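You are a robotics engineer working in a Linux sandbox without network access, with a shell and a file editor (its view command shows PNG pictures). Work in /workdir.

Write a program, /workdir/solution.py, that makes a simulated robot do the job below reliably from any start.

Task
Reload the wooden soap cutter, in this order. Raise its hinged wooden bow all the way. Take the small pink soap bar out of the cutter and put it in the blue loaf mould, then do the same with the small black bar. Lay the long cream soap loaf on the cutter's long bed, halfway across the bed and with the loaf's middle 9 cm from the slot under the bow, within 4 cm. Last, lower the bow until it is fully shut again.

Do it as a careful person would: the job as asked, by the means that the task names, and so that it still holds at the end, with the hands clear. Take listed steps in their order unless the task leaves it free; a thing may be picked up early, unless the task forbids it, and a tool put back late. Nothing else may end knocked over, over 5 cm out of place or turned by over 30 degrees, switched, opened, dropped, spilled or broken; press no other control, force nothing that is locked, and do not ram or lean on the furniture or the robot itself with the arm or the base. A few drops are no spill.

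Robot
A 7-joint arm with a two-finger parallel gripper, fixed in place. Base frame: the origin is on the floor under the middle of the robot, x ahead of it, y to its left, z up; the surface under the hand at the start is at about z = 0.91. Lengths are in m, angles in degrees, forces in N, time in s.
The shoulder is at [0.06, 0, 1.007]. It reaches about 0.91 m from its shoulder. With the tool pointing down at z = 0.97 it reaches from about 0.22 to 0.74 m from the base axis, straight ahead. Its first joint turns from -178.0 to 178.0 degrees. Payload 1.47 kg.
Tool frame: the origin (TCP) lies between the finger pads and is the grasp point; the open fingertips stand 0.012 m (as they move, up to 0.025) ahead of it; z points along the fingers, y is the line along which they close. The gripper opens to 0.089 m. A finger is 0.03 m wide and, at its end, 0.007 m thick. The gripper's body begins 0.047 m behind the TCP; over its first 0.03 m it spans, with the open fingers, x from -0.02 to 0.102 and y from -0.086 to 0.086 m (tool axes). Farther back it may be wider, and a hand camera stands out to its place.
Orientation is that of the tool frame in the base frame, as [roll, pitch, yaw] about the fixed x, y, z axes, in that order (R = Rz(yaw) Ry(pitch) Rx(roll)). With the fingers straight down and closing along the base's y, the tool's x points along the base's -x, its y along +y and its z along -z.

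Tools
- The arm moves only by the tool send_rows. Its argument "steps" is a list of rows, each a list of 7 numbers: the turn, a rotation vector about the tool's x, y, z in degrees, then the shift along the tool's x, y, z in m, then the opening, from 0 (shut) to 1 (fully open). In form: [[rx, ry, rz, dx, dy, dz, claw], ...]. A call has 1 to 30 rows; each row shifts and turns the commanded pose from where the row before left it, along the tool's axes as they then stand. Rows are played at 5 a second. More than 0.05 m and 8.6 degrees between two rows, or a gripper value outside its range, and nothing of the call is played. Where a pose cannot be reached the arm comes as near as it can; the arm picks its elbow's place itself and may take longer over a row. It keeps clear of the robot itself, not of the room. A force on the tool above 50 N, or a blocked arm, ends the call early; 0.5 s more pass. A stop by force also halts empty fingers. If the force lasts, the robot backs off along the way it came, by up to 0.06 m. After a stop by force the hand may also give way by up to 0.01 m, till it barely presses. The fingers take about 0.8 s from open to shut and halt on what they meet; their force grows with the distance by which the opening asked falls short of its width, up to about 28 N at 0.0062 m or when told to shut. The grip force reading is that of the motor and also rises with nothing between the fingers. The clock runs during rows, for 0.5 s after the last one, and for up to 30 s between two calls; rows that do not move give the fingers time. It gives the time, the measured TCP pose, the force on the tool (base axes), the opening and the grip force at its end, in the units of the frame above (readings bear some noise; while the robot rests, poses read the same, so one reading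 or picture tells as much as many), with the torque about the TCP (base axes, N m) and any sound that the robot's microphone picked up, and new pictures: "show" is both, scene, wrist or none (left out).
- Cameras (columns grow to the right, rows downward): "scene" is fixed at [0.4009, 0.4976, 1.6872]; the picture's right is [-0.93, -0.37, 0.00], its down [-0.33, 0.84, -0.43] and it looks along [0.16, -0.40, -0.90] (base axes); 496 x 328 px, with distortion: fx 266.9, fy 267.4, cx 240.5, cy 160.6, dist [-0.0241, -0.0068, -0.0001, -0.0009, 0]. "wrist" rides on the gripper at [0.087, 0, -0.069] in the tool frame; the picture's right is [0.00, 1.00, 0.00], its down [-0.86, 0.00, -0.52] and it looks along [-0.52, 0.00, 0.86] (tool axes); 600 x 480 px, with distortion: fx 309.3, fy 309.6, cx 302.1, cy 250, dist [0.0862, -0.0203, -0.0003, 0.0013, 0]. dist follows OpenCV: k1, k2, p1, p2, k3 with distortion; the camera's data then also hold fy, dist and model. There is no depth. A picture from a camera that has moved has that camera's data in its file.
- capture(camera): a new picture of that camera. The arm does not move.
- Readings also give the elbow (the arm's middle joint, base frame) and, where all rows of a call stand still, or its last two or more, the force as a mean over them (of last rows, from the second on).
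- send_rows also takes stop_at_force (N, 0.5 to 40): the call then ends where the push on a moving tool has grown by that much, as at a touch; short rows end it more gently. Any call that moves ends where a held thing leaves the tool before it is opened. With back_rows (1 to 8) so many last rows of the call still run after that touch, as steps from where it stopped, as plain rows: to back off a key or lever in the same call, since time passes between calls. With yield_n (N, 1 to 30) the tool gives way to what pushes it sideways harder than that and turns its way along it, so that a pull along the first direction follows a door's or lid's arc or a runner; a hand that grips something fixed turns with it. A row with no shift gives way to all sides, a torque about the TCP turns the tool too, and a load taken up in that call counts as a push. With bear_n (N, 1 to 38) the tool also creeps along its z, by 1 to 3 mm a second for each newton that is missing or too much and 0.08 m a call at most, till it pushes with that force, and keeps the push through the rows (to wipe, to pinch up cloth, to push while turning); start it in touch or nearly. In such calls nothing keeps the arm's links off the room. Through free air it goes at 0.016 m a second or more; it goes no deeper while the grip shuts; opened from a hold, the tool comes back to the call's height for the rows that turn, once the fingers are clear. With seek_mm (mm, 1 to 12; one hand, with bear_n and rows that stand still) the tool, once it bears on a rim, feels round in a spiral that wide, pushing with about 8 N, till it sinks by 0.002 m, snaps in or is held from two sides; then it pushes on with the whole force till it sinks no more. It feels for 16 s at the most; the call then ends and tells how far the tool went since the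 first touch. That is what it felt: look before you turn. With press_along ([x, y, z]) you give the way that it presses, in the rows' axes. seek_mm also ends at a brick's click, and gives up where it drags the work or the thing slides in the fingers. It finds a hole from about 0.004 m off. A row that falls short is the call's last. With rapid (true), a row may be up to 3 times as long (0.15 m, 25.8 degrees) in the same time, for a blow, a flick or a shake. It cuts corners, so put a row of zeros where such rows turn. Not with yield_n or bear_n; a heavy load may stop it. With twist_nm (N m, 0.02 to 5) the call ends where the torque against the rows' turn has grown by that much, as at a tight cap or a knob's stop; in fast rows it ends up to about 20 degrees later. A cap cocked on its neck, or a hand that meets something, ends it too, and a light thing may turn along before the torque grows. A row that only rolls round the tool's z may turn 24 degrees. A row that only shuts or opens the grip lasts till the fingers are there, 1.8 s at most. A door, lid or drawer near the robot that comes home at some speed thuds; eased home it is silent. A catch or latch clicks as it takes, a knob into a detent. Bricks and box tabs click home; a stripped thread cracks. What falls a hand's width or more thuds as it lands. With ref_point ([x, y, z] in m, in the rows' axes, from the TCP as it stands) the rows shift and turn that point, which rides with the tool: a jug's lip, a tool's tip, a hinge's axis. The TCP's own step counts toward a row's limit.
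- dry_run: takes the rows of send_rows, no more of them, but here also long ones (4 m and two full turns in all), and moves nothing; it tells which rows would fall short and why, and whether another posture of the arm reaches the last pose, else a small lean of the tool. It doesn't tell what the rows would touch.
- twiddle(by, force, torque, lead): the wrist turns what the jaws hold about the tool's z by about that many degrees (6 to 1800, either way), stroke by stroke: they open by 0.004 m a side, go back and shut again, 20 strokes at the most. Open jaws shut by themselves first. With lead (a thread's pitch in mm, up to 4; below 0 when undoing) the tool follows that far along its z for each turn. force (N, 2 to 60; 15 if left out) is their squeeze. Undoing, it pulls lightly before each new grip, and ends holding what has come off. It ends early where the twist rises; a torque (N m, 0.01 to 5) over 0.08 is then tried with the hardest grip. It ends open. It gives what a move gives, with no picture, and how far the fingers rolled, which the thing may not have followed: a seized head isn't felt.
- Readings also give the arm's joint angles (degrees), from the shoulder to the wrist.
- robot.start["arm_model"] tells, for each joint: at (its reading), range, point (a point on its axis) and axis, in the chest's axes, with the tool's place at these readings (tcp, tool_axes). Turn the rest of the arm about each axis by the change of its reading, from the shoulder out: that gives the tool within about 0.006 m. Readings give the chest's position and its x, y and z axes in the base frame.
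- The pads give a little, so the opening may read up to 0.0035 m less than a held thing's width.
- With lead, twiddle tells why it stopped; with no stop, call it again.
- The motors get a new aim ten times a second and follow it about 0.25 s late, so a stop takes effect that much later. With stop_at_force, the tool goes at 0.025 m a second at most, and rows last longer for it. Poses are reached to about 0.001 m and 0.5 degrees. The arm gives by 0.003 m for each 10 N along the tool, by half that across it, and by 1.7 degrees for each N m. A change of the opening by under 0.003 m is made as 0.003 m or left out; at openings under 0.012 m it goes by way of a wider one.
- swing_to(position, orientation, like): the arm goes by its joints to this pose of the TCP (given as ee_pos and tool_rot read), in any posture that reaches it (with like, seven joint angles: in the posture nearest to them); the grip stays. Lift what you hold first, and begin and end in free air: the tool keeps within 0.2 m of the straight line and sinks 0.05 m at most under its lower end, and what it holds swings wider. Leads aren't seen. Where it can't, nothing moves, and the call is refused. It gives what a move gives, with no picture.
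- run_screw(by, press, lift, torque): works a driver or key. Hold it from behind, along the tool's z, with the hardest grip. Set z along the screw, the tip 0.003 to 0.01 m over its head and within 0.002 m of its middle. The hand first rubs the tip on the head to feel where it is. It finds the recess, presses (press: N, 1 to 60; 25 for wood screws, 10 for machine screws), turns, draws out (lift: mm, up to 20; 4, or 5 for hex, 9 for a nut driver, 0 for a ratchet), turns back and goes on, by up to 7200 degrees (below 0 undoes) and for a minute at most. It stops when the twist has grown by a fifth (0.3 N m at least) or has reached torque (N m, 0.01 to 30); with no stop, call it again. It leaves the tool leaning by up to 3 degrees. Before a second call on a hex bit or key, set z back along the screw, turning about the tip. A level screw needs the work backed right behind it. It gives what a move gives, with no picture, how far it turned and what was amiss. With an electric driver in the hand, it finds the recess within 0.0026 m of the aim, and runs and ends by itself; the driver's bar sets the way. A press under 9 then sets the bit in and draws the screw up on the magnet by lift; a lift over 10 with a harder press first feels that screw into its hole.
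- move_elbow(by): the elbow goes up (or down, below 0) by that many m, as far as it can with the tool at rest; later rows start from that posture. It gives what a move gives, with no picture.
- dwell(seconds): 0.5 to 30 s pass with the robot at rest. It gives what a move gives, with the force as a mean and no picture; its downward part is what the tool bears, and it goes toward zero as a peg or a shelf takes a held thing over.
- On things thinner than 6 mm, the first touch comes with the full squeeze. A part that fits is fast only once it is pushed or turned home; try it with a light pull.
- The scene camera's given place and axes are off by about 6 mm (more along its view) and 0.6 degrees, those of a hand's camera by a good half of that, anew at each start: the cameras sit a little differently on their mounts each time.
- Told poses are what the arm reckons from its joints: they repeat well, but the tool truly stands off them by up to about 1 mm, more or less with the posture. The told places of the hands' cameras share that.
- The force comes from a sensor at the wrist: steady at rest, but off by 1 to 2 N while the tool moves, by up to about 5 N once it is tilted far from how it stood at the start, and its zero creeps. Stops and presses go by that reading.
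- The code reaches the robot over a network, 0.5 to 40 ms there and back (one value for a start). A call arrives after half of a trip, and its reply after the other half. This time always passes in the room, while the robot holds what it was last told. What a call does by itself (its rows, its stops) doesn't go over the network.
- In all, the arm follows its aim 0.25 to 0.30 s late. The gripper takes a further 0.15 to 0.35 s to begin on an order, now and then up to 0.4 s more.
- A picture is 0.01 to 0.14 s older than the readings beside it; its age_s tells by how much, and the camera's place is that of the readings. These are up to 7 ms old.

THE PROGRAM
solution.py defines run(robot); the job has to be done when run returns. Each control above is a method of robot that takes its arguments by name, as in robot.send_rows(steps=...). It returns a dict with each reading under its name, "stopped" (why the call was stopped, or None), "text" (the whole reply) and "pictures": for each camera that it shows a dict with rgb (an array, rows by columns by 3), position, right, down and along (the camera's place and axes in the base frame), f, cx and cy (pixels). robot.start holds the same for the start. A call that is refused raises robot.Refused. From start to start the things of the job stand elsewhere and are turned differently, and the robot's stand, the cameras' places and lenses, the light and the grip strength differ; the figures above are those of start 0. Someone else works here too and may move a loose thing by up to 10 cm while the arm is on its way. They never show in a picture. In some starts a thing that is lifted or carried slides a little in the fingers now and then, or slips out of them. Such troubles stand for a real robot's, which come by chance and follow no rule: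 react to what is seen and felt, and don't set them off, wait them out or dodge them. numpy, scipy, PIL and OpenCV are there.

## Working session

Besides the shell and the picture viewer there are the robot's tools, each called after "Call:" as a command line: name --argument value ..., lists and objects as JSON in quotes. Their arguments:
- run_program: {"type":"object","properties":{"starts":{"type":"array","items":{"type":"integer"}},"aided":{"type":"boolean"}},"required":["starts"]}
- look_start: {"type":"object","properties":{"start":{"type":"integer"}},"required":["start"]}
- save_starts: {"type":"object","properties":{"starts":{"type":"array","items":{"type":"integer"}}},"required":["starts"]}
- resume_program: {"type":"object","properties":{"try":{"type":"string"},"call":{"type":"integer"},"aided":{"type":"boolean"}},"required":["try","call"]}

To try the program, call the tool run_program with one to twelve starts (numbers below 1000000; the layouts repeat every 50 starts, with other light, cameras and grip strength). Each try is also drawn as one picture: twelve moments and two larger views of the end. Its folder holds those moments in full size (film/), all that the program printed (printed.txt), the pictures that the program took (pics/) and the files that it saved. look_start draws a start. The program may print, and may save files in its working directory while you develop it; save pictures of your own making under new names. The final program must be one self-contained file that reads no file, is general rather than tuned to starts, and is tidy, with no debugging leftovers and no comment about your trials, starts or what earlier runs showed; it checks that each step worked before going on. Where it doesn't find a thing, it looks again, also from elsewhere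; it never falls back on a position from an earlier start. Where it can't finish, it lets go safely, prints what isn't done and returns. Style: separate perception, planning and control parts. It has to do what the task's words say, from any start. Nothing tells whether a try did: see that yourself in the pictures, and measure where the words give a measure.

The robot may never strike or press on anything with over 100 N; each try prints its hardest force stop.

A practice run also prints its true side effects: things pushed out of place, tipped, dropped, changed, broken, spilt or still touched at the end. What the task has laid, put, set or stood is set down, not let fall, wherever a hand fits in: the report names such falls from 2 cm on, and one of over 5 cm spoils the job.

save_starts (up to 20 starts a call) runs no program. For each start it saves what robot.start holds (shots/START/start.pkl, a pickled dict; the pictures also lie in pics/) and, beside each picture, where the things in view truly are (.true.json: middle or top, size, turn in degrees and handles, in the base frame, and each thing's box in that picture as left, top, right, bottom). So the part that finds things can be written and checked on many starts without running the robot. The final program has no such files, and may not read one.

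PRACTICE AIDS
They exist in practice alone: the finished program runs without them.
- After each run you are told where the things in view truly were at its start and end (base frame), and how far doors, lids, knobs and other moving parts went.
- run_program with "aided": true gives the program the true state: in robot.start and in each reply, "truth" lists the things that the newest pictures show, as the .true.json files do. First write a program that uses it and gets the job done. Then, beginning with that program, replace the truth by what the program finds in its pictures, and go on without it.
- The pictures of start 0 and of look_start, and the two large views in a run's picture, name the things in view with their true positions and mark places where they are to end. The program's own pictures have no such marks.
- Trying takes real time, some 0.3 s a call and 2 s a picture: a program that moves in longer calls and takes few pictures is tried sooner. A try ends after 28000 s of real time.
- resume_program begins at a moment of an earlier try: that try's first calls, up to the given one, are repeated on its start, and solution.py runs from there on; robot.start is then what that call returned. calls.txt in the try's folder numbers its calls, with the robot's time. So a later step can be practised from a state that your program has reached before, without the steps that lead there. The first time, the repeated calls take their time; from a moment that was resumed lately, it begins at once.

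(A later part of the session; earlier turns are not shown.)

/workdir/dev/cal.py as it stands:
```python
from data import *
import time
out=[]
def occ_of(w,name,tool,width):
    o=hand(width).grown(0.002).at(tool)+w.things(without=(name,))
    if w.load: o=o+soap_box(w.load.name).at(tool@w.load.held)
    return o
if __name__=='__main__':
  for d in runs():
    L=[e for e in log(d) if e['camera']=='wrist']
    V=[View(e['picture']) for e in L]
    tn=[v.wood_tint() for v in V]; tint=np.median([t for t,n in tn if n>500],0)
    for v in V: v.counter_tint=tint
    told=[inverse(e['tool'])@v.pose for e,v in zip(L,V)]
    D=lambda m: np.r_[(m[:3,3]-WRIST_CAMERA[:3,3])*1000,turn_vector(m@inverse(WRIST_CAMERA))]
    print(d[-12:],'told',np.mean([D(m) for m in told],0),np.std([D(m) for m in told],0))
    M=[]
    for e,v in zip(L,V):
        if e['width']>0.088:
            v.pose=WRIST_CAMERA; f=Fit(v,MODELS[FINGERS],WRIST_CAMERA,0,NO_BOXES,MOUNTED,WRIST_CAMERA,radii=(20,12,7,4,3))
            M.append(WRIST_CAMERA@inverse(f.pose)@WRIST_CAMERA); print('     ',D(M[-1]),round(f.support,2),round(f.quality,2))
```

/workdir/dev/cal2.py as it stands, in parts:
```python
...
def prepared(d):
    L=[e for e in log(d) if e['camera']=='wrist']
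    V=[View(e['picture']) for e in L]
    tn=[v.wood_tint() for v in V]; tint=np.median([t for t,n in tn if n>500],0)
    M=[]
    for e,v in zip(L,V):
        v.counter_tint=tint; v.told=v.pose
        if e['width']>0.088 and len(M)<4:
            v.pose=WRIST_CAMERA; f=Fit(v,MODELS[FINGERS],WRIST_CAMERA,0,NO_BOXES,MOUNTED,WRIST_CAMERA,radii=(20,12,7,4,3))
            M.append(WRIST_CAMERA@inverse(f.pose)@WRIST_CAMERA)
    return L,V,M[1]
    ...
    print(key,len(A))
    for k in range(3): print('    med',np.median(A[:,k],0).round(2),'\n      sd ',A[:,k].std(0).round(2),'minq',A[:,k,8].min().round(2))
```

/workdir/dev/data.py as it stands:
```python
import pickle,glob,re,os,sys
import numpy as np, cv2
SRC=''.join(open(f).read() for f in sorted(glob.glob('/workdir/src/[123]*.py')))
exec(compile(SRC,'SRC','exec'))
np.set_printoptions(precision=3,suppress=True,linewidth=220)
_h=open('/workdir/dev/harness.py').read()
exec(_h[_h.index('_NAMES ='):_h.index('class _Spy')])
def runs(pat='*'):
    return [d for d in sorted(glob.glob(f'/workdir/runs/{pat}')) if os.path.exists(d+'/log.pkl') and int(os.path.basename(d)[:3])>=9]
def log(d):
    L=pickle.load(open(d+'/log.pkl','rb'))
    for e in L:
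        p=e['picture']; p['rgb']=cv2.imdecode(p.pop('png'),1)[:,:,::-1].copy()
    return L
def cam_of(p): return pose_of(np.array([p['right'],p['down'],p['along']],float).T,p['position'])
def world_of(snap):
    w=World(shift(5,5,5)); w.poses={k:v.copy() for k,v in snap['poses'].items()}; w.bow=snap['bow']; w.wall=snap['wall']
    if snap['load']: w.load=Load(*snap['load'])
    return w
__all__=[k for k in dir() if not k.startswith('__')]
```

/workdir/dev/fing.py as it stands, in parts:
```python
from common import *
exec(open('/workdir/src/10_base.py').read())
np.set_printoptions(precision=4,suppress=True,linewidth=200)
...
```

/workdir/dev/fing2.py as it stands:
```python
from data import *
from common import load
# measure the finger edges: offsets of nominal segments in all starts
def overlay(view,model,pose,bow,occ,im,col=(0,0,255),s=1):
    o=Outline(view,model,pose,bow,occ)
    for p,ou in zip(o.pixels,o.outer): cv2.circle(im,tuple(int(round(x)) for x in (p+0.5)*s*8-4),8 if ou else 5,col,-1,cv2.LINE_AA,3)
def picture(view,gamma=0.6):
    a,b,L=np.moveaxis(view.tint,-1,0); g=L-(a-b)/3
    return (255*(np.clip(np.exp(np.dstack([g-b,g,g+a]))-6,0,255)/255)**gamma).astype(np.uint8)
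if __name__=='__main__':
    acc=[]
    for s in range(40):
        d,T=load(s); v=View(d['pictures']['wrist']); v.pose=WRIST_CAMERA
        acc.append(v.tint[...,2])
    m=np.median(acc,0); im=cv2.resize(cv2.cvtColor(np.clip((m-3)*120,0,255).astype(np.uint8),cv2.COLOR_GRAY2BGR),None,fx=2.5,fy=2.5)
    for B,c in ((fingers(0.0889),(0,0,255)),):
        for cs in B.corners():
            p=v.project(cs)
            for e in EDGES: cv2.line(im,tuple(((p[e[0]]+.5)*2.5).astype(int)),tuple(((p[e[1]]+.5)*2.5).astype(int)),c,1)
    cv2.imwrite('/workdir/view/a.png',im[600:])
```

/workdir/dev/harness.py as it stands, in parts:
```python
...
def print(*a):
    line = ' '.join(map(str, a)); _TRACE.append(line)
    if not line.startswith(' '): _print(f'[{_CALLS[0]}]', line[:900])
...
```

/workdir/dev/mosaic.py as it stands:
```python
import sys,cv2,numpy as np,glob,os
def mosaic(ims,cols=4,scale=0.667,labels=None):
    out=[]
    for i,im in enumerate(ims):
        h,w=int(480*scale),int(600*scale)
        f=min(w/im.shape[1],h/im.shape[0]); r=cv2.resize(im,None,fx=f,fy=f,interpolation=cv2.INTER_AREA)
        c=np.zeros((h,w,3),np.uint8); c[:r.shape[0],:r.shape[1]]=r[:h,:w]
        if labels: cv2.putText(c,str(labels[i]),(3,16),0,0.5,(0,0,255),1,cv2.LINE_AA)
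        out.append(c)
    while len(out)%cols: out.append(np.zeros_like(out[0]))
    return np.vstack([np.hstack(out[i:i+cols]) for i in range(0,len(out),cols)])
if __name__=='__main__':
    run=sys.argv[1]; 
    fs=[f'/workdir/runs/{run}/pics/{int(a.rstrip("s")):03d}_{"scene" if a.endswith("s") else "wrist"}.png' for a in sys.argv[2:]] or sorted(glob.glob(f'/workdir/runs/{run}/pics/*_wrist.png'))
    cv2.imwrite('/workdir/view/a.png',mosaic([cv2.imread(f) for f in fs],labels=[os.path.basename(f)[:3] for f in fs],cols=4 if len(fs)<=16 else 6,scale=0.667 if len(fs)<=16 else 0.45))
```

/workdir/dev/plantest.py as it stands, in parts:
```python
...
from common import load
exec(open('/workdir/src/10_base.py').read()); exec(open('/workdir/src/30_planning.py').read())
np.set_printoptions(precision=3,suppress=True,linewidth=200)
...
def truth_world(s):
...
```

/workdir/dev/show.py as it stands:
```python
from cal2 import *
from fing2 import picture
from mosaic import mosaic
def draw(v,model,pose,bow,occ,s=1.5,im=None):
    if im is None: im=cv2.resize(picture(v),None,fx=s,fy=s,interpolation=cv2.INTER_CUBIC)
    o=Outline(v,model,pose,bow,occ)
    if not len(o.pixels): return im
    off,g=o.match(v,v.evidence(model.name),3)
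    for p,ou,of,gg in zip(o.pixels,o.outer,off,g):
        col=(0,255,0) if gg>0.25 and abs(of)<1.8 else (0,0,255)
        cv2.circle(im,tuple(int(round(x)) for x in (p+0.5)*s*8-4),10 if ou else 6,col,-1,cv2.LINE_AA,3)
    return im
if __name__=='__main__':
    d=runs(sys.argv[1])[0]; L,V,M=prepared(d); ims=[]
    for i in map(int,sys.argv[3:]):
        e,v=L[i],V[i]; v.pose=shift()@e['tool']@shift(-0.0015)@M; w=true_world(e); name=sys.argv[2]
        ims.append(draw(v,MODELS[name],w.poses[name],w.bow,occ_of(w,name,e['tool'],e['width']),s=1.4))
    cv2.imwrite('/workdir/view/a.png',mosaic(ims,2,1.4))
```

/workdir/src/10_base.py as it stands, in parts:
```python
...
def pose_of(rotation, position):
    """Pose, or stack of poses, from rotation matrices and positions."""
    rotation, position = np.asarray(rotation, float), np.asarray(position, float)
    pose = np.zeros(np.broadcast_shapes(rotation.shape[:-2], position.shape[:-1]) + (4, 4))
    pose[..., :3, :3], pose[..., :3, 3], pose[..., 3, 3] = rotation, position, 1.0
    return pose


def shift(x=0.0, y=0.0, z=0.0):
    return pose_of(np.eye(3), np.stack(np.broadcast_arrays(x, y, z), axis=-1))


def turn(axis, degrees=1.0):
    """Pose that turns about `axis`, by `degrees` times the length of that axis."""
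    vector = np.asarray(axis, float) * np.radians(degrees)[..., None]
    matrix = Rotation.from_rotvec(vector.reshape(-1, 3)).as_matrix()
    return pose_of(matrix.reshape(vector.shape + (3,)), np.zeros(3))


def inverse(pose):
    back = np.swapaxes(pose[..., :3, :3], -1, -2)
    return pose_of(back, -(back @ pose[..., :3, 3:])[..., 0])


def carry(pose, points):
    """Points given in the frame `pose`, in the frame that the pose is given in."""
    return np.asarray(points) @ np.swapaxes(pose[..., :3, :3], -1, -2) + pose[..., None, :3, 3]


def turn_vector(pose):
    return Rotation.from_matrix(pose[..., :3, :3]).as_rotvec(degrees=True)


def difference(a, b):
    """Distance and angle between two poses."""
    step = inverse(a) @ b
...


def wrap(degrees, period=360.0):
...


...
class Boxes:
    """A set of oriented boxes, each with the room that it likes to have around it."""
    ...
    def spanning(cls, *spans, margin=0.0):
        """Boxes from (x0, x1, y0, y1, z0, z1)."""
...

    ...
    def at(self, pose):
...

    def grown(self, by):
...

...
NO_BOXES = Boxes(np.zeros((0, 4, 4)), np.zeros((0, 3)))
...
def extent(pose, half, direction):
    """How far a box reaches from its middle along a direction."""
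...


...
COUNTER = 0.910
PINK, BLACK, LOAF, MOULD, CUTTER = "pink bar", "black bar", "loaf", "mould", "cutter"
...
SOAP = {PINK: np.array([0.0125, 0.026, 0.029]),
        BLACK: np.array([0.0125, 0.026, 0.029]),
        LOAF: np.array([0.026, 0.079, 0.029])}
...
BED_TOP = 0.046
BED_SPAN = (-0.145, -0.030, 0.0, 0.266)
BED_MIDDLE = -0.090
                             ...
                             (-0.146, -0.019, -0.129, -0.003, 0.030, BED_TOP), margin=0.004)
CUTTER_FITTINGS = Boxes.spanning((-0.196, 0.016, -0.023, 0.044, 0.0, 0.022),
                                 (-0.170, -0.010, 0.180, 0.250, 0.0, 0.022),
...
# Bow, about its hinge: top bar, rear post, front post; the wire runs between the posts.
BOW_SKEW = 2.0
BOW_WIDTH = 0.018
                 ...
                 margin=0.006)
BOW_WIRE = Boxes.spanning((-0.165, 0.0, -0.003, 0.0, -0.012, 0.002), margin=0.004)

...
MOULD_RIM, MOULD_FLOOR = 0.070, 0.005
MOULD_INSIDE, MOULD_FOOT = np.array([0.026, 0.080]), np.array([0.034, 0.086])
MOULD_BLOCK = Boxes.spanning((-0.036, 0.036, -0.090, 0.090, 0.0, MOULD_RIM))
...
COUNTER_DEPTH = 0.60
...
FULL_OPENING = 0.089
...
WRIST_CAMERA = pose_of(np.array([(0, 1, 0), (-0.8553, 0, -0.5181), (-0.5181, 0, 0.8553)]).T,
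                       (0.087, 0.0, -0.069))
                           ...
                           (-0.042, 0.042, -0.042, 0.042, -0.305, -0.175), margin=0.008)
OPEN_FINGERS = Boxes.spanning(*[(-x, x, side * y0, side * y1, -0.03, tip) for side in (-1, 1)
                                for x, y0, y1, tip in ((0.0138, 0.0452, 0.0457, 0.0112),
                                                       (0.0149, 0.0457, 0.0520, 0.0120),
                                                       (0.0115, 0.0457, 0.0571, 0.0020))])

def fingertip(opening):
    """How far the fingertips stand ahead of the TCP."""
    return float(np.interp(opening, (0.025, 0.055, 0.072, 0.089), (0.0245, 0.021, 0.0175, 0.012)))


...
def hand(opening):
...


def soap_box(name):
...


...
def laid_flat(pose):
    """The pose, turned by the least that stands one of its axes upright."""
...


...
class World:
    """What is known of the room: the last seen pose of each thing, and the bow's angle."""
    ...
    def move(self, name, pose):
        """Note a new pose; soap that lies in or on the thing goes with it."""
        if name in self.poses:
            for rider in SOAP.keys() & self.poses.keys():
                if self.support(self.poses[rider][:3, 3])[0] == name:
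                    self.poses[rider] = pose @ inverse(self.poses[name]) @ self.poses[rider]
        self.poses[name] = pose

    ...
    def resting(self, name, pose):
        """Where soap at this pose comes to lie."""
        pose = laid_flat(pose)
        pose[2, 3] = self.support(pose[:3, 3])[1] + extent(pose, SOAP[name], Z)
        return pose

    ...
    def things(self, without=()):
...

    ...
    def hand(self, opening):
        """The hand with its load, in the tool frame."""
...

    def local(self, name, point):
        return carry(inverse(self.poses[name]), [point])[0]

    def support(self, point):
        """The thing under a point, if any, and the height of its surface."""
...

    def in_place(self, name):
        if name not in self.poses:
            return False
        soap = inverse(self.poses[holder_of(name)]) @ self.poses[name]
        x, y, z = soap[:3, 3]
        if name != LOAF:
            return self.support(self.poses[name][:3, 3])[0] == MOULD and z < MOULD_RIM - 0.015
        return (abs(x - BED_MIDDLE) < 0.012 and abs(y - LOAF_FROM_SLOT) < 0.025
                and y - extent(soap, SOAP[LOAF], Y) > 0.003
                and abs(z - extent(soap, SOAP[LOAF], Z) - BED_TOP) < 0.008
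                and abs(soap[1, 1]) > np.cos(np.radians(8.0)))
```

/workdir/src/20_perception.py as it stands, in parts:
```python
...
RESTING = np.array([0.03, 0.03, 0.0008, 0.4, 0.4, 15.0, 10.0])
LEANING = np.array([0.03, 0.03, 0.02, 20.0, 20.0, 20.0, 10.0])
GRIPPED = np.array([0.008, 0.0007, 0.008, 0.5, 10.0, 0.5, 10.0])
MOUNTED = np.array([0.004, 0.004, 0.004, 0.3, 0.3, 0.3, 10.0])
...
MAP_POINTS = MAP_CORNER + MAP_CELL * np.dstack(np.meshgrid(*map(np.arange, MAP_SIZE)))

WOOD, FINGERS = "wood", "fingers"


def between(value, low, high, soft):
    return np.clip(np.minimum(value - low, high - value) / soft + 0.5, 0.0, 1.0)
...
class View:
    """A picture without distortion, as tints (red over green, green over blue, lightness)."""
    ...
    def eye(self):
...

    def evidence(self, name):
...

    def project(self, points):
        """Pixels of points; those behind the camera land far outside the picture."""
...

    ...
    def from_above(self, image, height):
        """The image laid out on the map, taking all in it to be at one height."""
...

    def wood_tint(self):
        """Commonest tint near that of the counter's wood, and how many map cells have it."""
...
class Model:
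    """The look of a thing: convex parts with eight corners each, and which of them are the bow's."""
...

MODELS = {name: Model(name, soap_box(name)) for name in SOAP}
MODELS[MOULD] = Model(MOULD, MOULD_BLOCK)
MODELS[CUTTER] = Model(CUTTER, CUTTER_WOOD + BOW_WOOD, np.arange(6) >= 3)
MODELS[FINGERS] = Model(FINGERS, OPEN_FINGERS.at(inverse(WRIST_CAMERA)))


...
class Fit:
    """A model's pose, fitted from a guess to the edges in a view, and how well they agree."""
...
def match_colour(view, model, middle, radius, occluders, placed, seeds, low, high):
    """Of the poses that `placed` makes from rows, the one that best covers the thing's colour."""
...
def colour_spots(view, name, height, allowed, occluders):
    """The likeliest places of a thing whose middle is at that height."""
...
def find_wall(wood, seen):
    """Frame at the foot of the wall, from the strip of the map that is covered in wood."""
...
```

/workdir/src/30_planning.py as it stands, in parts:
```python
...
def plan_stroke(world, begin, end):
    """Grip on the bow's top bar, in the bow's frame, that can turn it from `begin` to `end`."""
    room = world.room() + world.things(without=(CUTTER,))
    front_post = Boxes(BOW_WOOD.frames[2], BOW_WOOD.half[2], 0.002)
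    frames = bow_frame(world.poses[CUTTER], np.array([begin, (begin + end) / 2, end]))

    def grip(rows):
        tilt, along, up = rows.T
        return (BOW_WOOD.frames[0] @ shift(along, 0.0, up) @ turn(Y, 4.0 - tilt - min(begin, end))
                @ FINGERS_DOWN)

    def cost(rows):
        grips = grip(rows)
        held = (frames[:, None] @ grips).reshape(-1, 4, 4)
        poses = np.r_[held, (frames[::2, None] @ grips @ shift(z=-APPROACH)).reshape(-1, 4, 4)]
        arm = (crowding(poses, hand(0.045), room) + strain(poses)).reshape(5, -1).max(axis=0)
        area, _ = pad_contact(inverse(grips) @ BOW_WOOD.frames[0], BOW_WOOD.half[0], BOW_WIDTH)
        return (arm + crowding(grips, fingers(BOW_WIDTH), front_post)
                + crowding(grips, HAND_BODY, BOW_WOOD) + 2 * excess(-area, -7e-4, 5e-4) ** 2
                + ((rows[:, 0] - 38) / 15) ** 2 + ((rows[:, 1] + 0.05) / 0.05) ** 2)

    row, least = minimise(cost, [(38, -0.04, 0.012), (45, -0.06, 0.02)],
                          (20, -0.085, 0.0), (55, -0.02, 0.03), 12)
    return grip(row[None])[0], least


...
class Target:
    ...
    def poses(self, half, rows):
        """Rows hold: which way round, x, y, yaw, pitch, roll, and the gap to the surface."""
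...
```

```bash
cd /workdir && grep -h "reach_for" runs/011_start{5,7,9}/trace.txt | grep "grip<" | sed 's/.* w\(0[.0-9]*\) .*/\1/' | tr '\n' ' '; python3 - <<'EOF'
p='src/10_base.py'; s=open(p).read()
a=s.index('BED_SPAN = '); b=s.index('CUTTER_FITTINGS')
s=s[:a]+'''BED_SPAN = (-0.1453, -0.030, 0.0, 0.2653)
BED_MIDDLE = -0.090
LOAF_FROM_SLOT = 0.093
HINGE = shift(z=0.040)
BOW_SHUT, BOW_OPEN = 0.0, 68.0
CUTTER_WOOD = Boxes.spanning(BED_SPAN + (0.030, BED_TOP),
                             (-0.0326, -0.0180, 0.0017, 0.2659, 0.021, 0.1143),
                             (-0.1453, -0.0192, -0.1253, -0.0037, 0.030, BED_TOP), margin=0.004)
'''+s[b:]
a=s.index('BOW_SKEW = '); b=s.index('BOW_WIRE')
s=s[:a]+'''BOW_WIDTH, BOW_SLOPE = 0.018, 5.2
BOW_WOOD = Boxes([shift(-0.086, -0.0045, 0.1041) @ turn(Z, 2.1) @ turn(Y, -BOW_SLOPE) @ turn(X, 0.9),
                  shift(0.0004, -0.0005, 0.0654) @ turn(Z, -4.0),
                  shift(-0.165, -0.0037, 0.043) @ turn(Z, -47.0) @ turn(Y, 4.6)],
                 [(0.0975, 0.0082, 0.0162), (0.0068, 0.0099, 0.0755), (0.0118, 0.0081, 0.0593)],
                 margin=0.006)
'''+s[b:]
s=s.replace('np.array([0.034, 0.086])','np.array([0.032, 0.0855])')
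a=s.index('OPEN_FINGERS'); b=s.index('def fingertip')
s=s[:a]+'''OPEN_FINGERS = Boxes.spanning((-0.0135, 0.0135, 0.0442, 0.0447, -0.03, 0.0099),
                              (-0.0146, 0.0146, 0.0447, 0.0529, -0.03, 0.0107))
OPEN_FINGERS += OPEN_FINGERS.at(turn(Z, 180.0))


'''+s[b:]
open(p,'w').write(s)
p='src/30_planning.py'; s=open(p).read()
s=s.replace('turn(Y, 4.0 - tilt - min(begin, end))','turn(Y, BOW_SLOPE - tilt - min(begin, end))')
s=s.replace('((rows[:, 1] + 0.05) / 0.05)','((rows[:, 1] + 0.06) / 0.05)')
s=s.replace('''[(38, -0.04, 0.012), (45, -0.06, 0.02)],
                          (20, -0.085, 0.0), (55, -0.02, 0.03), 12)''','''[(38, -0.05, 0.012), (45, -0.07, 0.02)],
                          (20, -0.095, 0.0), (55, -0.03, 0.03), 12)''')
open(p,'w').write(s)
EOF
cd dev; sed -i 's/for pose in (v.told,e\[.tool.\]@M,v.told@inverse(WRIST_CAMERA)@M):/for pose in (e["tool"]@M,):/; s/for k in range(3): print/for k in range(1): print/' cal2.py; python3 cal2.py 2>/dev/null
```

```text
0.0178 0.0178 0.0178 0.0522 0.0522 0.0522 0.0178 0.0178 0.0178 0.018 0.018 0.018 0.0521 0.0521 0.0521 0.018 0.018 0.018 0.018 0.018 0.018 0.0518 0.0518 0.0518 0.018 0.018 0.018 ('black bar', 'inspect') 16
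    med [ 0.26 -0.02  0.19 -0.43 -0.17 -0.06 -0.16  0.    0.95  1.    1.23] 
      sd  [0.55 0.72 0.26 0.65 0.62 0.02 0.23 0.   0.02 0.02 0.08] minq 0.85
('black bar', 'pick_up') 16
    med [ 0.25  0.01  0.11 -0.66  0.01 -0.13  0.93  0.    0.78  1.    1.04] 
      sd  [0.74 0.71 0.2  0.7  0.65 0.08 1.   0.   0.1  0.05 0.11] minq 0.61
('cutter', 'inspect') 125
    med [-0.05 -0.27  0.12 -0.04  0.3  -0.1   0.07  0.08  0.89  0.96  1.  ] 
      sd  [1.03 0.94 0.38 0.98 1.06 0.14 0.24 0.22 0.04 0.02 0.07] minq 0.81
('cutter', 'set_down') 15
    med [-1.38  0.63 -0.05  0.2  -1.37  0.06  0.02  0.53  0.9   0.12  2.87] 
      sd  [0.94 1.03 0.19 1.06 1.03 0.11 0.4  0.99 0.05 0.03 0.8 ] minq 0.73
('cutter', 'stroke') 94
    med [-0.25 -0.23 -0.08 -0.25  0.23 -0.07 -0.03  0.28  0.85  0.83  0.98] 
      sd  [0.95 0.86 0.49 1.05 0.86 0.19 0.2  0.78 0.07 0.05 0.14] minq 0.55
('loaf', 'inspect') 36
    med [-0.15 -0.01  0.07 -0.17  0.23 -0.16 -0.12  0.    0.96  1.    0.82] 
      sd  [0.72 0.64 0.22 0.65 0.75 0.17 0.31 0.   0.02 0.03 0.05] minq 0.91
('loaf', 'pick_up') 19
    med [-0.36  0.09  0.59  0.04  0.42 -0.7  -0.19  0.    0.93  1.    0.53] 
      sd  [0.7  0.49 0.23 0.48 0.62 0.23 0.35 0.   0.04 0.04 0.05] minq 0.81
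('mould', 'inspect') 80
    med [-0.16 -0.01  0.39 -0.06 -0.23 -0.47 -0.09  0.    0.89  0.99  0.81] 
      sd  [0.63 0.65 0.27 0.56 0.68 0.26 0.29 0.   0.05 0.05 0.04] minq 0.78
('mould', 'set_down') 30
    med [-0.01  0.14  0.12 -0.05 -0.23 -0.16 -0.18  0.    0.8   0.67  0.93] 
      sd  [0.88 0.79 1.07 0.81 1.34 0.26 0.4  0.   0.09 0.17 0.71] minq 0.66
('pink bar', 'inspect') 17
    med [-0.18 -0.1  -0.13  0.22  0.02  0.07 -0.06  0.    0.95  1.    1.08] 
      sd  [0.59 0.54 0.28 0.64 0.58 0.02 0.21 0.   0.02 0.   0.05] minq 0.87
('pink bar', 'pick_up') 17
    med [ 0.03  0.08 -0.03  0.1   0.1   0.13 -0.    0.    0.94  1.    0.87] 
      sd  [0.5  0.6  0.43 0.66 0.63 0.11 0.24 0.   0.05 0.07 0.22] minq 0.81
```

```bash
cd /workdir && cat >> src/20_perception.py <<'EOF'


class Eyes:
    """Keeps the world up to date from pictures."""

    def __init__(self, world):
        self.world = world
        self.tints = {"scene": [], "wrist": []}
        self.mount, self.mount_quality = WRIST_CAMERA, 0.6
        self.wood, self.seen = np.zeros((2,) + MAP_POINTS.shape[:2])
        self.errors = {}

    def observe(self, picture, camera, tool, width, wanted=None):
        """Follow the known things and search for the others; gives those that were found."""
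        world, view = self.world, self.calibrated(picture, camera, tool, width)
        self.map_counter(view)
        if world.load and camera == "wrist":
            self.follow_load(view, tool, width)
        in_the_way = world.hand(width).grown(0.002).at(tool)
        found = set()
        for name in MODELS:
            if world.load and name == world.load.name:
                continue
            if camera == "wrist" or name == wanted or name not in world.poses:
                fit = self.find(view, name, in_the_way + world.things(without=(name,)), name == wanted)
                if fit:
                    error = fit.doubt + CAMERA_ERROR[camera] * np.linalg.norm(fit.pose[:3, 3] - view.eye)
                    self.note(name, fit, error, name == wanted)
                    found.add(name)
        return found

    def calibrated(self, picture, camera, tool, width):
        """A view whose colours refer to the counter, and whose place to the fingers in it."""
        view = View(picture)
        tint, cells = view.wood_tint()
        if cells > 500 or not self.tints[camera]:
            self.tints[camera].append(tint)
        view.counter_tint = np.median(self.tints[camera], axis=0)
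        if camera == "wrist":
            if width > FULL_OPENING - 0.0005:
                view.pose = WRIST_CAMERA
                fit = Fit(view, FINGER_MODEL, WRIST_CAMERA, 0.0, NO_BOXES, MOUNTED, WRIST_CAMERA, (20, 12, 7, 4, 3))
                if fit.quality > self.mount_quality:
                    self.mount, self.mount_quality = WRIST_CAMERA @ inverse(fit.pose) @ WRIST_CAMERA, fit.quality
            view.pose = tool @ self.mount
        return view

    def map_counter(self, view):
        if sum(map(len, self.tints.values())) <= 6:
            self.wood += view.from_above(view.evidence(WOOD) * view.valid, COUNTER)
            self.seen += view.from_above(view.valid, COUNTER)
            self.world.wall = find_wall(self.wood, self.seen)

    def note(self, name, fit, error, wanted):
        """Take a fit over, unless it only repeats less well what is known."""
        world = self.world
        if not wanted and name in world.poses and error > self.errors[name]:
            distance, angle = difference(world.poses[name], fit.pose)
            if distance < 3 * error and angle < 5.0:
                return
        world.move(name, fit.pose)
        self.errors[name] = error
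        if name == CUTTER:
            world.bow = float(fit.bow)

    def follow_load(self, view, tool, width):
        """Measure how the load sits between the pads."""
        load, model = self.world.load, MODELS[self.world.load.name]
        occluders = hand(width).grown(0.002).at(tool)

        def placed(rows):
            x, z, pitch = rows.T
            return tool @ shift(*load.held[:3, 3]) @ shift(x, 0.0, z) @ turn(Y, pitch) @ pose_of(load.held[:3, :3], np.zeros(3)), 0 * x

        expected = tool @ load.held
        slid, _ = match_colour(view, model, expected[:3, 3], np.linalg.norm(SOAP[load.name]) + 0.02, occluders,
                               placed, np.zeros((1, 3)), (-0.025, -0.025, -40.0), (0.025, 0.025, 40.0))
        fits = [Fit(view, model, guess, 0.0, occluders, GRIPPED, tool) for guess in (expected, slid)]
        fit = fits[int(fits[1].quality > fits[0].quality + 0.03)]
        if fit.quality > 0.6:
            load.held = inverse(tool) @ fit.pose

    def find(self, view, name, occluders, wanted):
        """The best fit of a thing in a view, if it is good enough to believe."""
        world, best, bar = self.world, None, 0.0
        if name in world.poses:
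            pose = world.poses[name]
            fit = Fit(view, MODELS[name], pose, world.bow, occluders, self.freedom(name, pose))
            if fit.quality > (0.65 if wanted else 0.78) and fit.doubt < 0.006:
                best, bar = fit, fit.quality + 0.03
            if not wanted and (best or fit.share < 0.7):
                return best
        for fit in self.search(view, name, occluders):
            score = fit.quality - 0.3 * (1 - fit.share)
            if score > max(bar, 0.65) and fit.doubt < 0.01:
                best, bar = fit, score
        return best

    def freedom(self, name, pose):
        lies_flat = name not in SOAP or difference(pose, self.world.resting(name, pose)) < (0.004, 4.0)
        return RESTING if lies_flat else LEANING

    def search(self, view, name, occluders):
        """Fits of a thing at the spots that have its colour."""
        world, model = self.world, MODELS[name]
        if world.wall is None:
            return
        depth = -(MAP_POINTS - world.wall[:2, 3]) @ world.wall[:2, 0]
        on_counter = (depth > 0.0) & (depth < COUNTER_DEPTH + 0.02)
        corners = model.corners(np.eye(4)).reshape(-1, 3)
        middle, radius = (corners.min(axis=0) + corners.max(axis=0)) / 2, np.linalg.norm(np.ptp(corners, axis=0)) / 2
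        ways = WAYS_UP if name in SOAP else WAYS_UP[:1]
        height = COUNTER + 0.05
        for spot in colour_spots(view, name, height, on_counter, occluders)[:3 if name in SOAP else 2]:
            for way in ways:
                def placed(rows):
                    x, y, yaw, bow = rows.T
                    pose = shift(x, y, COUNTER) @ turn(Z, yaw) @ way @ shift(*-middle[:2])
                    if name in SOAP:
                        pose[:, 2, 3] = world.surface(pose[:, :3, 3]) + extent(way, SOAP[name], Z)
                    return pose, bow
                ray = (spot - view.eye) / (spot - view.eye)[2]
                seeds = [(*(spot + rise * ray)[:2], yaw, bow)
                         for rise in ((-0.025, 0.025) if name in SOAP else (0.0,))
                         for yaw in np.arange(0.0, 360.0 if name == CUTTER else 180.0, 45.0)
                         for bow in ((BOW_SHUT, BOW_OPEN) if name == CUTTER else (0.0,))]
                play = 0.03 + 0.2 * radius
                pose, bow = match_colour(view, model, spot, radius + play, occluders, placed, seeds,
                                         (*spot[:2] - play, -45.0, BOW_SHUT), (*spot[:2] + play, 360.0 if name == CUTTER else 180.0, BOW_OPEN))
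                yield Fit(view, model, pose, bow, occluders, RESTING)
EOF
python3 - <<'EOF'
p='/workdir/src/20_perception.py'; s=open(p).read()
s=s.replace('''MODELS = {name: Model(name, soap_box(name)) for name in SOAP}
MODELS[MOULD] = Model(MOULD, MOULD_BLOCK)
MODELS[CUTTER] = Model(CUTTER, CUTTER_WOOD + BOW_WOOD, np.arange(6) >= 3)
MODELS[FINGERS] = Model(FINGERS, OPEN_FINGERS.at(inverse(WRIST_CAMERA)))
''','''MODELS = {CUTTER: Model(CUTTER, CUTTER_WOOD + BOW_WOOD, np.arange(6) >= 3),
          MOULD: Model(MOULD, MOULD_BLOCK),
          **{name: Model(name, soap_box(name)) for name in (LOAF, PINK, BLACK)}}
FINGER_MODEL = Model(FINGERS, OPEN_FINGERS.at(inverse(WRIST_CAMERA)))
''')
s=s.replace('''WOOD, FINGERS = "wood", "fingers"
''','''WOOD, FINGERS = "wood", "fingers"
CAMERA_ERROR = {"scene": 0.012, "wrist": 0.004}
WAYS_UP = np.array([turn(X, 0.0), turn(X, 90.0), turn(Y, 90.0)])
''')
s=s.replace('''        lies_flat = name not in SOAP or difference(pose, self.world.resting(name, pose)) < (0.004, 4.0)
        return RESTING if lies_flat else LEANING
''','''        if name not in SOAP:
            return RESTING
        distance, angle = difference(pose, self.world.resting(name, pose))
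        return RESTING if distance < 0.004 and angle < 4.0 else LEANING
''')
open(p,'w').write(s)
p='/workdir/src/10_base.py'; s=open(p).read()
a=s.index('    def local(self'); b=s.index('    def in_place')
s=s[:a]+'''    def is_over(self, holder, points):
        """Whether points lie over the cutter's beds, or over the mould's floor."""
        if holder not in self.poses:
            return np.zeros(np.shape(points)[:-1], bool)
        x, y, _ = np.moveaxis((points - self.poses[holder][:3, 3]) @ self.poses[holder][:3, :3], -1, 0)
        if holder == MOULD:
            return (np.abs(x) < MOULD_INSIDE[0]) & (np.abs(y) < MOULD_INSIDE[1])
        return (BED_SPAN[0] < x) & (x < BED_SPAN[1]) & (-0.125 < y) & (y < BED_SPAN[3])

    def surface(self, points):
        """Height of what lies under points."""
        return COUNTER + BED_TOP * self.is_over(CUTTER, points) + MOULD_FLOOR * self.is_over(MOULD, points)

'''+s[b:]
s=s.replace("if self.support(self.poses[rider][:3, 3])[0] == name:","if self.is_over(name, self.poses[rider][:3, 3]):")
s=s.replace('''        if name in self.poses:
            for rider in''','''        if name in self.poses and name not in SOAP:
            for rider in''')
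s=s.replace("self.support(pose[:3, 3])[1] +","self.surface(pose[:3, 3]) +")
s=s.replace("self.support(self.poses[name][:3, 3])[0] == MOULD and","self.is_over(MOULD, self.poses[name][:3, 3]) and")
open(p,'w').write(s)
EOF
cd dev; sed -i 's/MODELS\[FINGERS\]/FINGER_MODEL/' cal.py cal2.py
cat > starts.py <<'EOF'
from data import *
from common import load
from plantest import truth_world
import time
def err(name,p,q):
    yaw=wrap(turn_vector(laid_flat(p)@inverse(q))[2],360 if name==CUTTER else 180) if abs(p[2,2])>0.9 else 999
    return f"{name[:4]}({1000*np.linalg.norm(p[:3,3]-q[:3,3]):.0f},{yaw:.0f})"
for s in (map(int,sys.argv[1:]) if sys.argv[1:] else range(40)):
    d,T=load(s); tw=truth_world(s); w=World(shift(5,5,5)); E=Eyes(w); out=f'{s}:'
    tool=pose_of(Rotation.from_euler('xyz',d['tool_rot'],degrees=True).as_matrix(),d['ee_pos'])
    for cam in ('scene','wrist'):
        t0=time.process_time(); f=E.observe(d['pictures'][cam],cam,tool,d['grip_width'])
        dw=inverse(tw.wall@shift(y=0.2))@w.wall
        c=tw.poses[CUTTER][:3,3]; 
        out+=f" | wall {1000*(carry(inverse(tw.wall),[c])-carry(inverse(w.wall),[c]))[0,0]:.0f},{turn_vector(dw)[2]:.1f} "+' '.join(err(n,w.poses[n],tw.poses[n]) if n in f else '-'+n[:4] for n in MODELS)+f' {time.process_time()-t0:.1f}s'
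    print(out,flush=True)
EOF
time python3 starts.py
```

```text
0: | wall -3,-1.0 cutt(5,0) moul(2,-0) loaf(6,-0) pink(7,999) blac(455,999) 3.2s | wall -8,-0.5 -cutt moul(13,-2) loaf(2,-0) -pink -blac 1.2s
1: | wall -19,0.0 -cutt moul(5,0) loaf(11,0) -pink -blac 3.2s | wall -19,0.0 cutt(6,0) moul(15,-1) -loaf pink(9,999) blac(4,2) 2.1s
2: | wall 27,0.0 cutt(1,1) moul(3,1) loaf(4,-0) pink(5,-4) -blac 3.2s | wall 33,0.5 cutt(1,-0) moul(9,-3) loaf(1,-0) pink(1,-3) blac(1,5) 1.0s
3: | wall -12,0.5 -cutt moul(11,-0) loaf(9,-0) pink(69,-6) -blac 3.1s | wall -12,0.5 cutt(1,1) -moul -loaf -pink -blac 1.1s
4: | wall -9,0.5 cutt(6,1) moul(6,1) loaf(8,0) pink(9,999) blac(3,12) 3.4s | wall -16,1.5 -cutt moul(13,1) loaf(3,-0) pink(15,999) blac(4,11) 0.4s
5: | wall 1,0.0 cutt(4,0) moul(3,-0) loaf(3,0) pink(6,999) blac(6,4) 3.7s | wall -5,0.0 cutt(4,0) -moul -loaf -pink -blac 0.3s
6: | wall 9,-1.0 cutt(8,0) moul(13,-0) loaf(7,0) pink(7,-2) blac(402,-86) 3.9s | wall -10,1.5 cutt(8,-0) moul(5,0) loaf(5,-0) pink(1,-0) -blac 1.3s
7: | wall -22,0.0 cutt(9,-1) moul(1,1) loaf(5,0) -pink -blac 3.4s | wall -17,1.0 cutt(2,1) -moul -loaf -pink blac(3,-1) 1.4s
8: | wall -1,-5.0 cutt(4,-0) moul(2,-0) loaf(2,2) pink(6,-3) -blac 3.4s | wall 32,-1.0 cutt(2,0) moul(10,0) loaf(1,0) pink(2,-2) blac(0,-3) 1.3s
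9: | wall -23,0.0 cutt(12,1) moul(11,-0) loaf(14,0) pink(16,999) blac(10,-5) 3.6s | wall -18,0.0 cutt(3,0) moul(9,-1) loaf(1,0) pink(10,999) blac(3,-4) 1.2s
10: | wall 32,0.0 cutt(7,-1) moul(2,-0) loaf(5,-0) pink(12,999) blac(6,-0) 3.9s | wall 32,0.0 -cutt moul(2,-0) loaf(2,0) pink(7,999) blac(2,-1) 1.3s
11: | wall -18,1.0 -cutt moul(4,-1) loaf(7,-0) -pink blac(475,999) 3.1s | wall -18,1.0 -cutt moul(4,1) loaf(3,-0) -pink -blac 1.6s
12: | wall -7,0.0 cutt(5,0) moul(8,-1) loaf(3,0) pink(8,-2) blac(8,2) 3.2s | wall -7,0.0 cutt(4,-1) moul(12,-1) loaf(2,0) pink(4,-3) blac(3,-1) 0.3s
13: | wall -2,1.0 cutt(12,1) moul(9,-0) loaf(5,-0) pink(7,999) -blac 3.2s | wall -11,2.0 -cutt moul(11,-0) loaf(5,-0) -pink -blac 0.8s
14: | wall -14,2.0 -cutt moul(12,0) loaf(11,0) pink(56,-3) blac(57,17) 3.4s | wall -14,2.0 -cutt -moul loaf(2,-0) pink(69,999) blac(77,999) 2.4s
15: | wall -17,0.5 cutt(6,1) moul(7,1) loaf(13,0) pink(5,-4) -blac 3.2s | wall 208,0.0 -cutt moul(2,1) -loaf -pink -blac 1.5s
16: | wall 43,0.5 cutt(12,0) moul(9,-0) loaf(9,1) pink(7,999) -blac 3.0s | wall 22,-0.5 cutt(7,-1) moul(11,-1) loaf(2,-0) pink(9,999) blac(3,2) 1.6s
17: | wall -32,0.0 cutt(15,-0) moul(9,0) loaf(5,-0) pink(7,999) -blac 2.9s | wall -32,0.0 cutt(3,0) -moul -loaf -pink blac(688,999) 0.6s
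18: | wall -7,-1.0 cutt(7,-1) moul(8,0) loaf(0,0) pink(5,999) blac(505,999) 2.9s | wall -7,-1.0 cutt(3,0) -moul -loaf pink(6,999) -blac 0.2s
19: | wall -17,0.0 -cutt moul(12,0) loaf(8,-1) pink(92,999) blac(71,999) 3.1s | wall -17,0.0 cutt(4,-0) moul(12,1) loaf(2,-1) -pink -blac 1.2s
20: | wall -4,1.0 cutt(5,1) -moul loaf(8,1) pink(4,0) blac(4,-3) 2.8s | wall -13,0.0 cutt(6,0) -moul -loaf -pink -blac 0.3s
21: | wall -13,-0.5 -cutt moul(10,1) loaf(11,0) pink(76,-5) blac(76,999) 2.9s | wall -13,-0.5 cutt(2,0) moul(12,0) loaf(2,1) -pink -blac 1.3s
22: | wall -22,0.0 cutt(11,-1) moul(12,-1) loaf(13,999) pink(15,0) -blac 4.3s | wall -22,0.0 cutt(1,0) moul(13,-2) -loaf pink(14,999) blac(4,11) 1.3s
23: | wall -12,0.0 cutt(9,0) moul(11,-0) loaf(11,0) pink(11,999) -blac 3.5s | wall -12,0.0 -cutt moul(3,0) loaf(1,-0) pink(13,999) blac(3,-5) 0.8s
24: | wall -14,-1.5 cutt(20,-3) moul(7,-1) loaf(9,-1) -pink blac(486,-53) 4.5s | wall -14,-1.5 -cutt moul(6,-1) loaf(0,-0) -pink -blac 0.5s
25: | wall -12,0.5 cutt(12,0) moul(12,0) loaf(10,1) pink(10,-3) blac(12,999) 2.7s | wall -12,1.0 -cutt moul(10,-2) loaf(3,0) pink(5,-2) blac(13,999) 0.3s
26: | wall -13,2.5 cutt(2,-0) moul(3,1) loaf(5,0) pink(9,999) -blac 3.2s | wall -18,0.0 cutt(6,-0) -moul -loaf pink(1,-3) -blac 1.4s
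27: | wall -2,0.5 cutt(2,-0) moul(1,0) loaf(1,-0) pink(2,-2) -blac 3.1s | wall -2,0.5 cutt(6,0) moul(9,0) loaf(3,-0) pink(5,-1) -blac 1.8s
28: | wall 5,2.0 cutt(9,1) moul(10,-0) loaf(11,1) pink(9,-2) blac(12,999) 2.7s | wall -1,1.5 cutt(5,0) moul(10,-0) loaf(3,0) pink(5,-4) blac(9,999) 1.2s
29: | wall 3,3.0 cutt(11,1) moul(9,1) loaf(9,1) pink(14,999) -blac 2.6s | wall -7,0.0 cutt(5,1) -moul -loaf -pink -blac 0.9s
30: | wall -1,-1.0 cutt(6,-0) moul(10,0) loaf(7,-0) pink(3,999) -blac 3.2s | wall -12,0.0 cutt(5,-1) moul(0,0) loaf(2,-0) pink(11,999) blac(3,-4) 1.8s
31: | wall -2,0.0 cutt(9,-0) moul(9,-1) loaf(10,-0) pink(10,-3) blac(10,2) 3.4s | wall -2,0.0 cutt(3,0) -moul loaf(1,0) pink(9,999) blac(2,0) 0.8s
32: | wall -31,-1.0 cutt(13,-0) moul(12,-1) loaf(26,-1) pink(15,-3) blac(398,999) 2.6s | wall -27,-0.5 -cutt moul(17,0) loaf(2,0) pink(5,-3) -blac 1.6s
33: | wall -27,0.0 cutt(7,-1) -moul loaf(8,-0) pink(6,-3) blac(6,6) 2.4s | wall -23,0.5 -cutt -moul -loaf -pink blac(2,4) 0.2s
34: | wall -17,0.0 cutt(20,-1) moul(8,-0) loaf(12,-2) pink(14,999) -blac 3.4s | wall -17,0.0 -cutt moul(11,1) loaf(1,-0) -pink blac(1,-6) 0.7s
35: | wall -6,2.0 cutt(6,0) -moul loaf(8,999) pink(5,999) blac(8,-3) 3.2s | wall -12,1.0 cutt(1,-0) -moul -loaf pink(9,999) blac(2,-2) 1.1s
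36: | wall -18,0.5 -cutt moul(24,1) loaf(10,-1) pink(91,999) -blac 3.1s | wall -23,0.5 -cutt moul(3,-1) loaf(1,-0) -pink -blac 1.5s
37: | wall -2,0.5 cutt(5,-1) moul(19,1) loaf(10,0) pink(17,999) -blac 4.6s | wall -2,1.0 cutt(2,-0) -moul loaf(2,0) pink(8,999) blac(1,-1) 1.2s
38: | wall 18,0.0 cutt(11,-0) moul(11,0) loaf(7,-4) pink(11,999) -blac 4.1s | wall 9,-1.5 cutt(7,-1) -moul loaf(3,-1) pink(8,999) blac(4,-4) 0.8s
39: | wall 2,0.5 cutt(3,0) moul(4,1) loaf(3,0) pink(3,999) -blac 2.8s | wall -7,-0.5 cutt(6,0) -moul -loaf -pink -blac 0.7s
real	3m7.070s
user	2m39.165s
sys	0m15.586s
```

```bash
cd /workdir/dev && cat > sv.py <<'EOF'
from data import *
from common import load
from plantest import truth_world
from show import draw
from mosaic import mosaic
from fing2 import picture
name={'c':CUTTER,'m':MOULD,'l':LOAF,'p':PINK,'b':BLACK}[sys.argv[1]]; cam=sys.argv[2]; ims=[]
for s in map(int,sys.argv[3:]):
    d,T=load(s); tw=truth_world(s); w=World(shift(5,5,5)); E=Eyes(w)
    tool=pose_of(Rotation.from_euler('xyz',d['tool_rot'],degrees=True).as_matrix(),d['ee_pos'])
    v=E.calibrated(d['pictures'][cam],cam,tool,d['grip_width']); E.map_counter(v); occ=hand(0.089).grown(0.002).at(tool)
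    if name in (PINK,BLACK): w.poses[CUTTER]=tw.poses[CUTTER]; occ=occ+w.things()
    f=Fit(v,MODELS[name],tw.poses[name],0,occ,RESTING)
    D=lambda f: (round(f.quality,2),round(getattr(f,'support',0),2),round(f.share,2),round(1000*f.doubt,1),(1000*(f.pose-tw.poses[name])[:3,3]).round())
    print(s,'from truth',*D(f),'| search',*[D(g) for g in E.search(v,name,occ)][:3])
    S=3; im=draw(v,MODELS[name],f.pose,f.bow,occ,s=S); c=v.project(tw.poses[name][None,:3,3]+(0,0,0.03))[0]*S
    ev=cv2.cvtColor(cv2.resize((255*v.evidence(name)).astype(np.uint8),None,fx=S,fy=S),cv2.COLOR_GRAY2BGR)
    ims+=[cv2.getRectSubPix(i,(600,480),tuple(c.tolist())) for i in (im,ev)]
cv2.imwrite('/workdir/view/a.png',mosaic(ims,4,0.667))
EOF
python3 sv.py m wrist 0 1 2 4 12 22; cp ../view/a.png ../view/b.png;  python3 sv.py c scene 1 3 11 14 19 21 36 24
```

```text
0 from truth 0.77 0.66 0.75 2.7 [11. -6. -0.] | search (np.float64(0.77), np.float64(0.67), np.float64(0.75), np.float64(2.7), array([12., -6., -0.]))
1 from truth 0.9 0.86 0.6 2.8 [-3. 15. -0.] | search (np.float64(0.9), np.float64(0.86), np.float64(0.6), np.float64(2.8), array([-3., 15., -0.]))
2 from truth 0.82 0.74 0.52 2.7 [-4.  7. -0.] | search (np.float64(0.82), np.float64(0.74), np.float64(0.52), np.float64(2.7), array([-4.,  8., -0.]))
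4 from truth 0.82 0.75 0.62 3.2 [13. -1.  0.] | search (np.float64(0.82), np.float64(0.74), np.float64(0.62), np.float64(3.2), array([13., -1.,  0.]))
12 from truth 0.78 0.69 0.53 2.2 [11.  5.  0.] | search (np.float64(0.78), np.float64(0.69), np.float64(0.53), np.float64(2.2), array([11.,  5., -0.]))
22 from truth 0.88 0.83 0.62 3.2 [ 4. 13. -0.] | search (np.float64(0.88), np.float64(0.83), np.float64(0.62), np.float64(3.2), array([ 4., 13., -0.]))
1 from truth 0.74 0.68 1.0 6.4 [-8. 28. -0.] | search (np.float64(0.49), np.float64(0.39), np.float64(1.0), np.float64(8.3), array([-49.,  52.,   0.])) (np.float64(0.46), np.float64(0.39), np.float64(1.0), np.float64(10.5), array([-137.,  -53.,   -0.]))
3 from truth 0.79 0.71 1.0 5.4 [ 6.  6. -0.] | search (np.float64(0.61), np.float64(0.45), np.float64(1.0), np.float64(7.0), array([-12.,  15.,   0.])) (np.float64(0.33), np.float64(0.26), np.float64(1.0), np.float64(12.5), array([   4., -100.,    0.]))
11 from truth 0.79 0.72 1.0 6.1 [-3.  7. -0.] | search (np.float64(0.51), np.float64(0.41), np.float64(1.0), np.float64(9.5), array([-2., 62.,  0.])) (np.float64(0.47), np.float64(0.3), np.float64(1.0), np.float64(12.4), array([-155.,   40.,    0.]))
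14 from truth 0.74 0.66 1.0 4.0 [-12.  15.  -0.] | search (np.float64(0.5), np.float64(0.33), np.float64(1.0), np.float64(7.2), array([-55.,  27.,   0.])) (np.float64(0.4), np.float64(0.3), np.float64(1.0), np.float64(7.2), array([-104.,   82.,    0.]))
19 from truth 0.86 0.83 0.95 4.1 [ 5. -2.  0.] | search (np.float64(0.46), np.float64(0.42), np.float64(1.0), np.float64(6.2), array([ 2., 44.,  0.])) (np.float64(0.51), np.float64(0.45), np.float64(0.82), np.float64(6.3), array([  5., -48.,   0.]))
21 from truth 0.74 0.66 1.0 5.1 [ 1. -4.  0.] | search (np.float64(0.52), np.float64(0.36), np.float64(1.0), np.float64(8.2), array([-42.,  -0.,   0.])) (np.float64(0.37), np.float64(0.24), np.float64(1.0), np.float64(9.5), array([-89.,  29.,   0.]))
36 from truth 0.69 0.59 0.89 5.7 [-2. -6.  0.] | search (np.float64(0.47), np.float64(0.29), np.float64(0.92), np.float64(7.2), array([-52.,  23.,   0.])) (np.float64(0.41), np.float64(0.27), np.float64(0.85), np.float64(10.4), array([-74.,  55.,  -0.]))
24 from truth 0.8 0.74 1.0 5.9 [-9. 10. -0.] | search (np.float64(0.74), np.float64(0.65), np.float64(1.0), np.float64(6.0), array([-17.,  10.,   0.])) (np.float64(0.4), np.float64(0.24), np.float64(1.0), np.float64(11.9), array([-147.,   68.,    0.]))
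```

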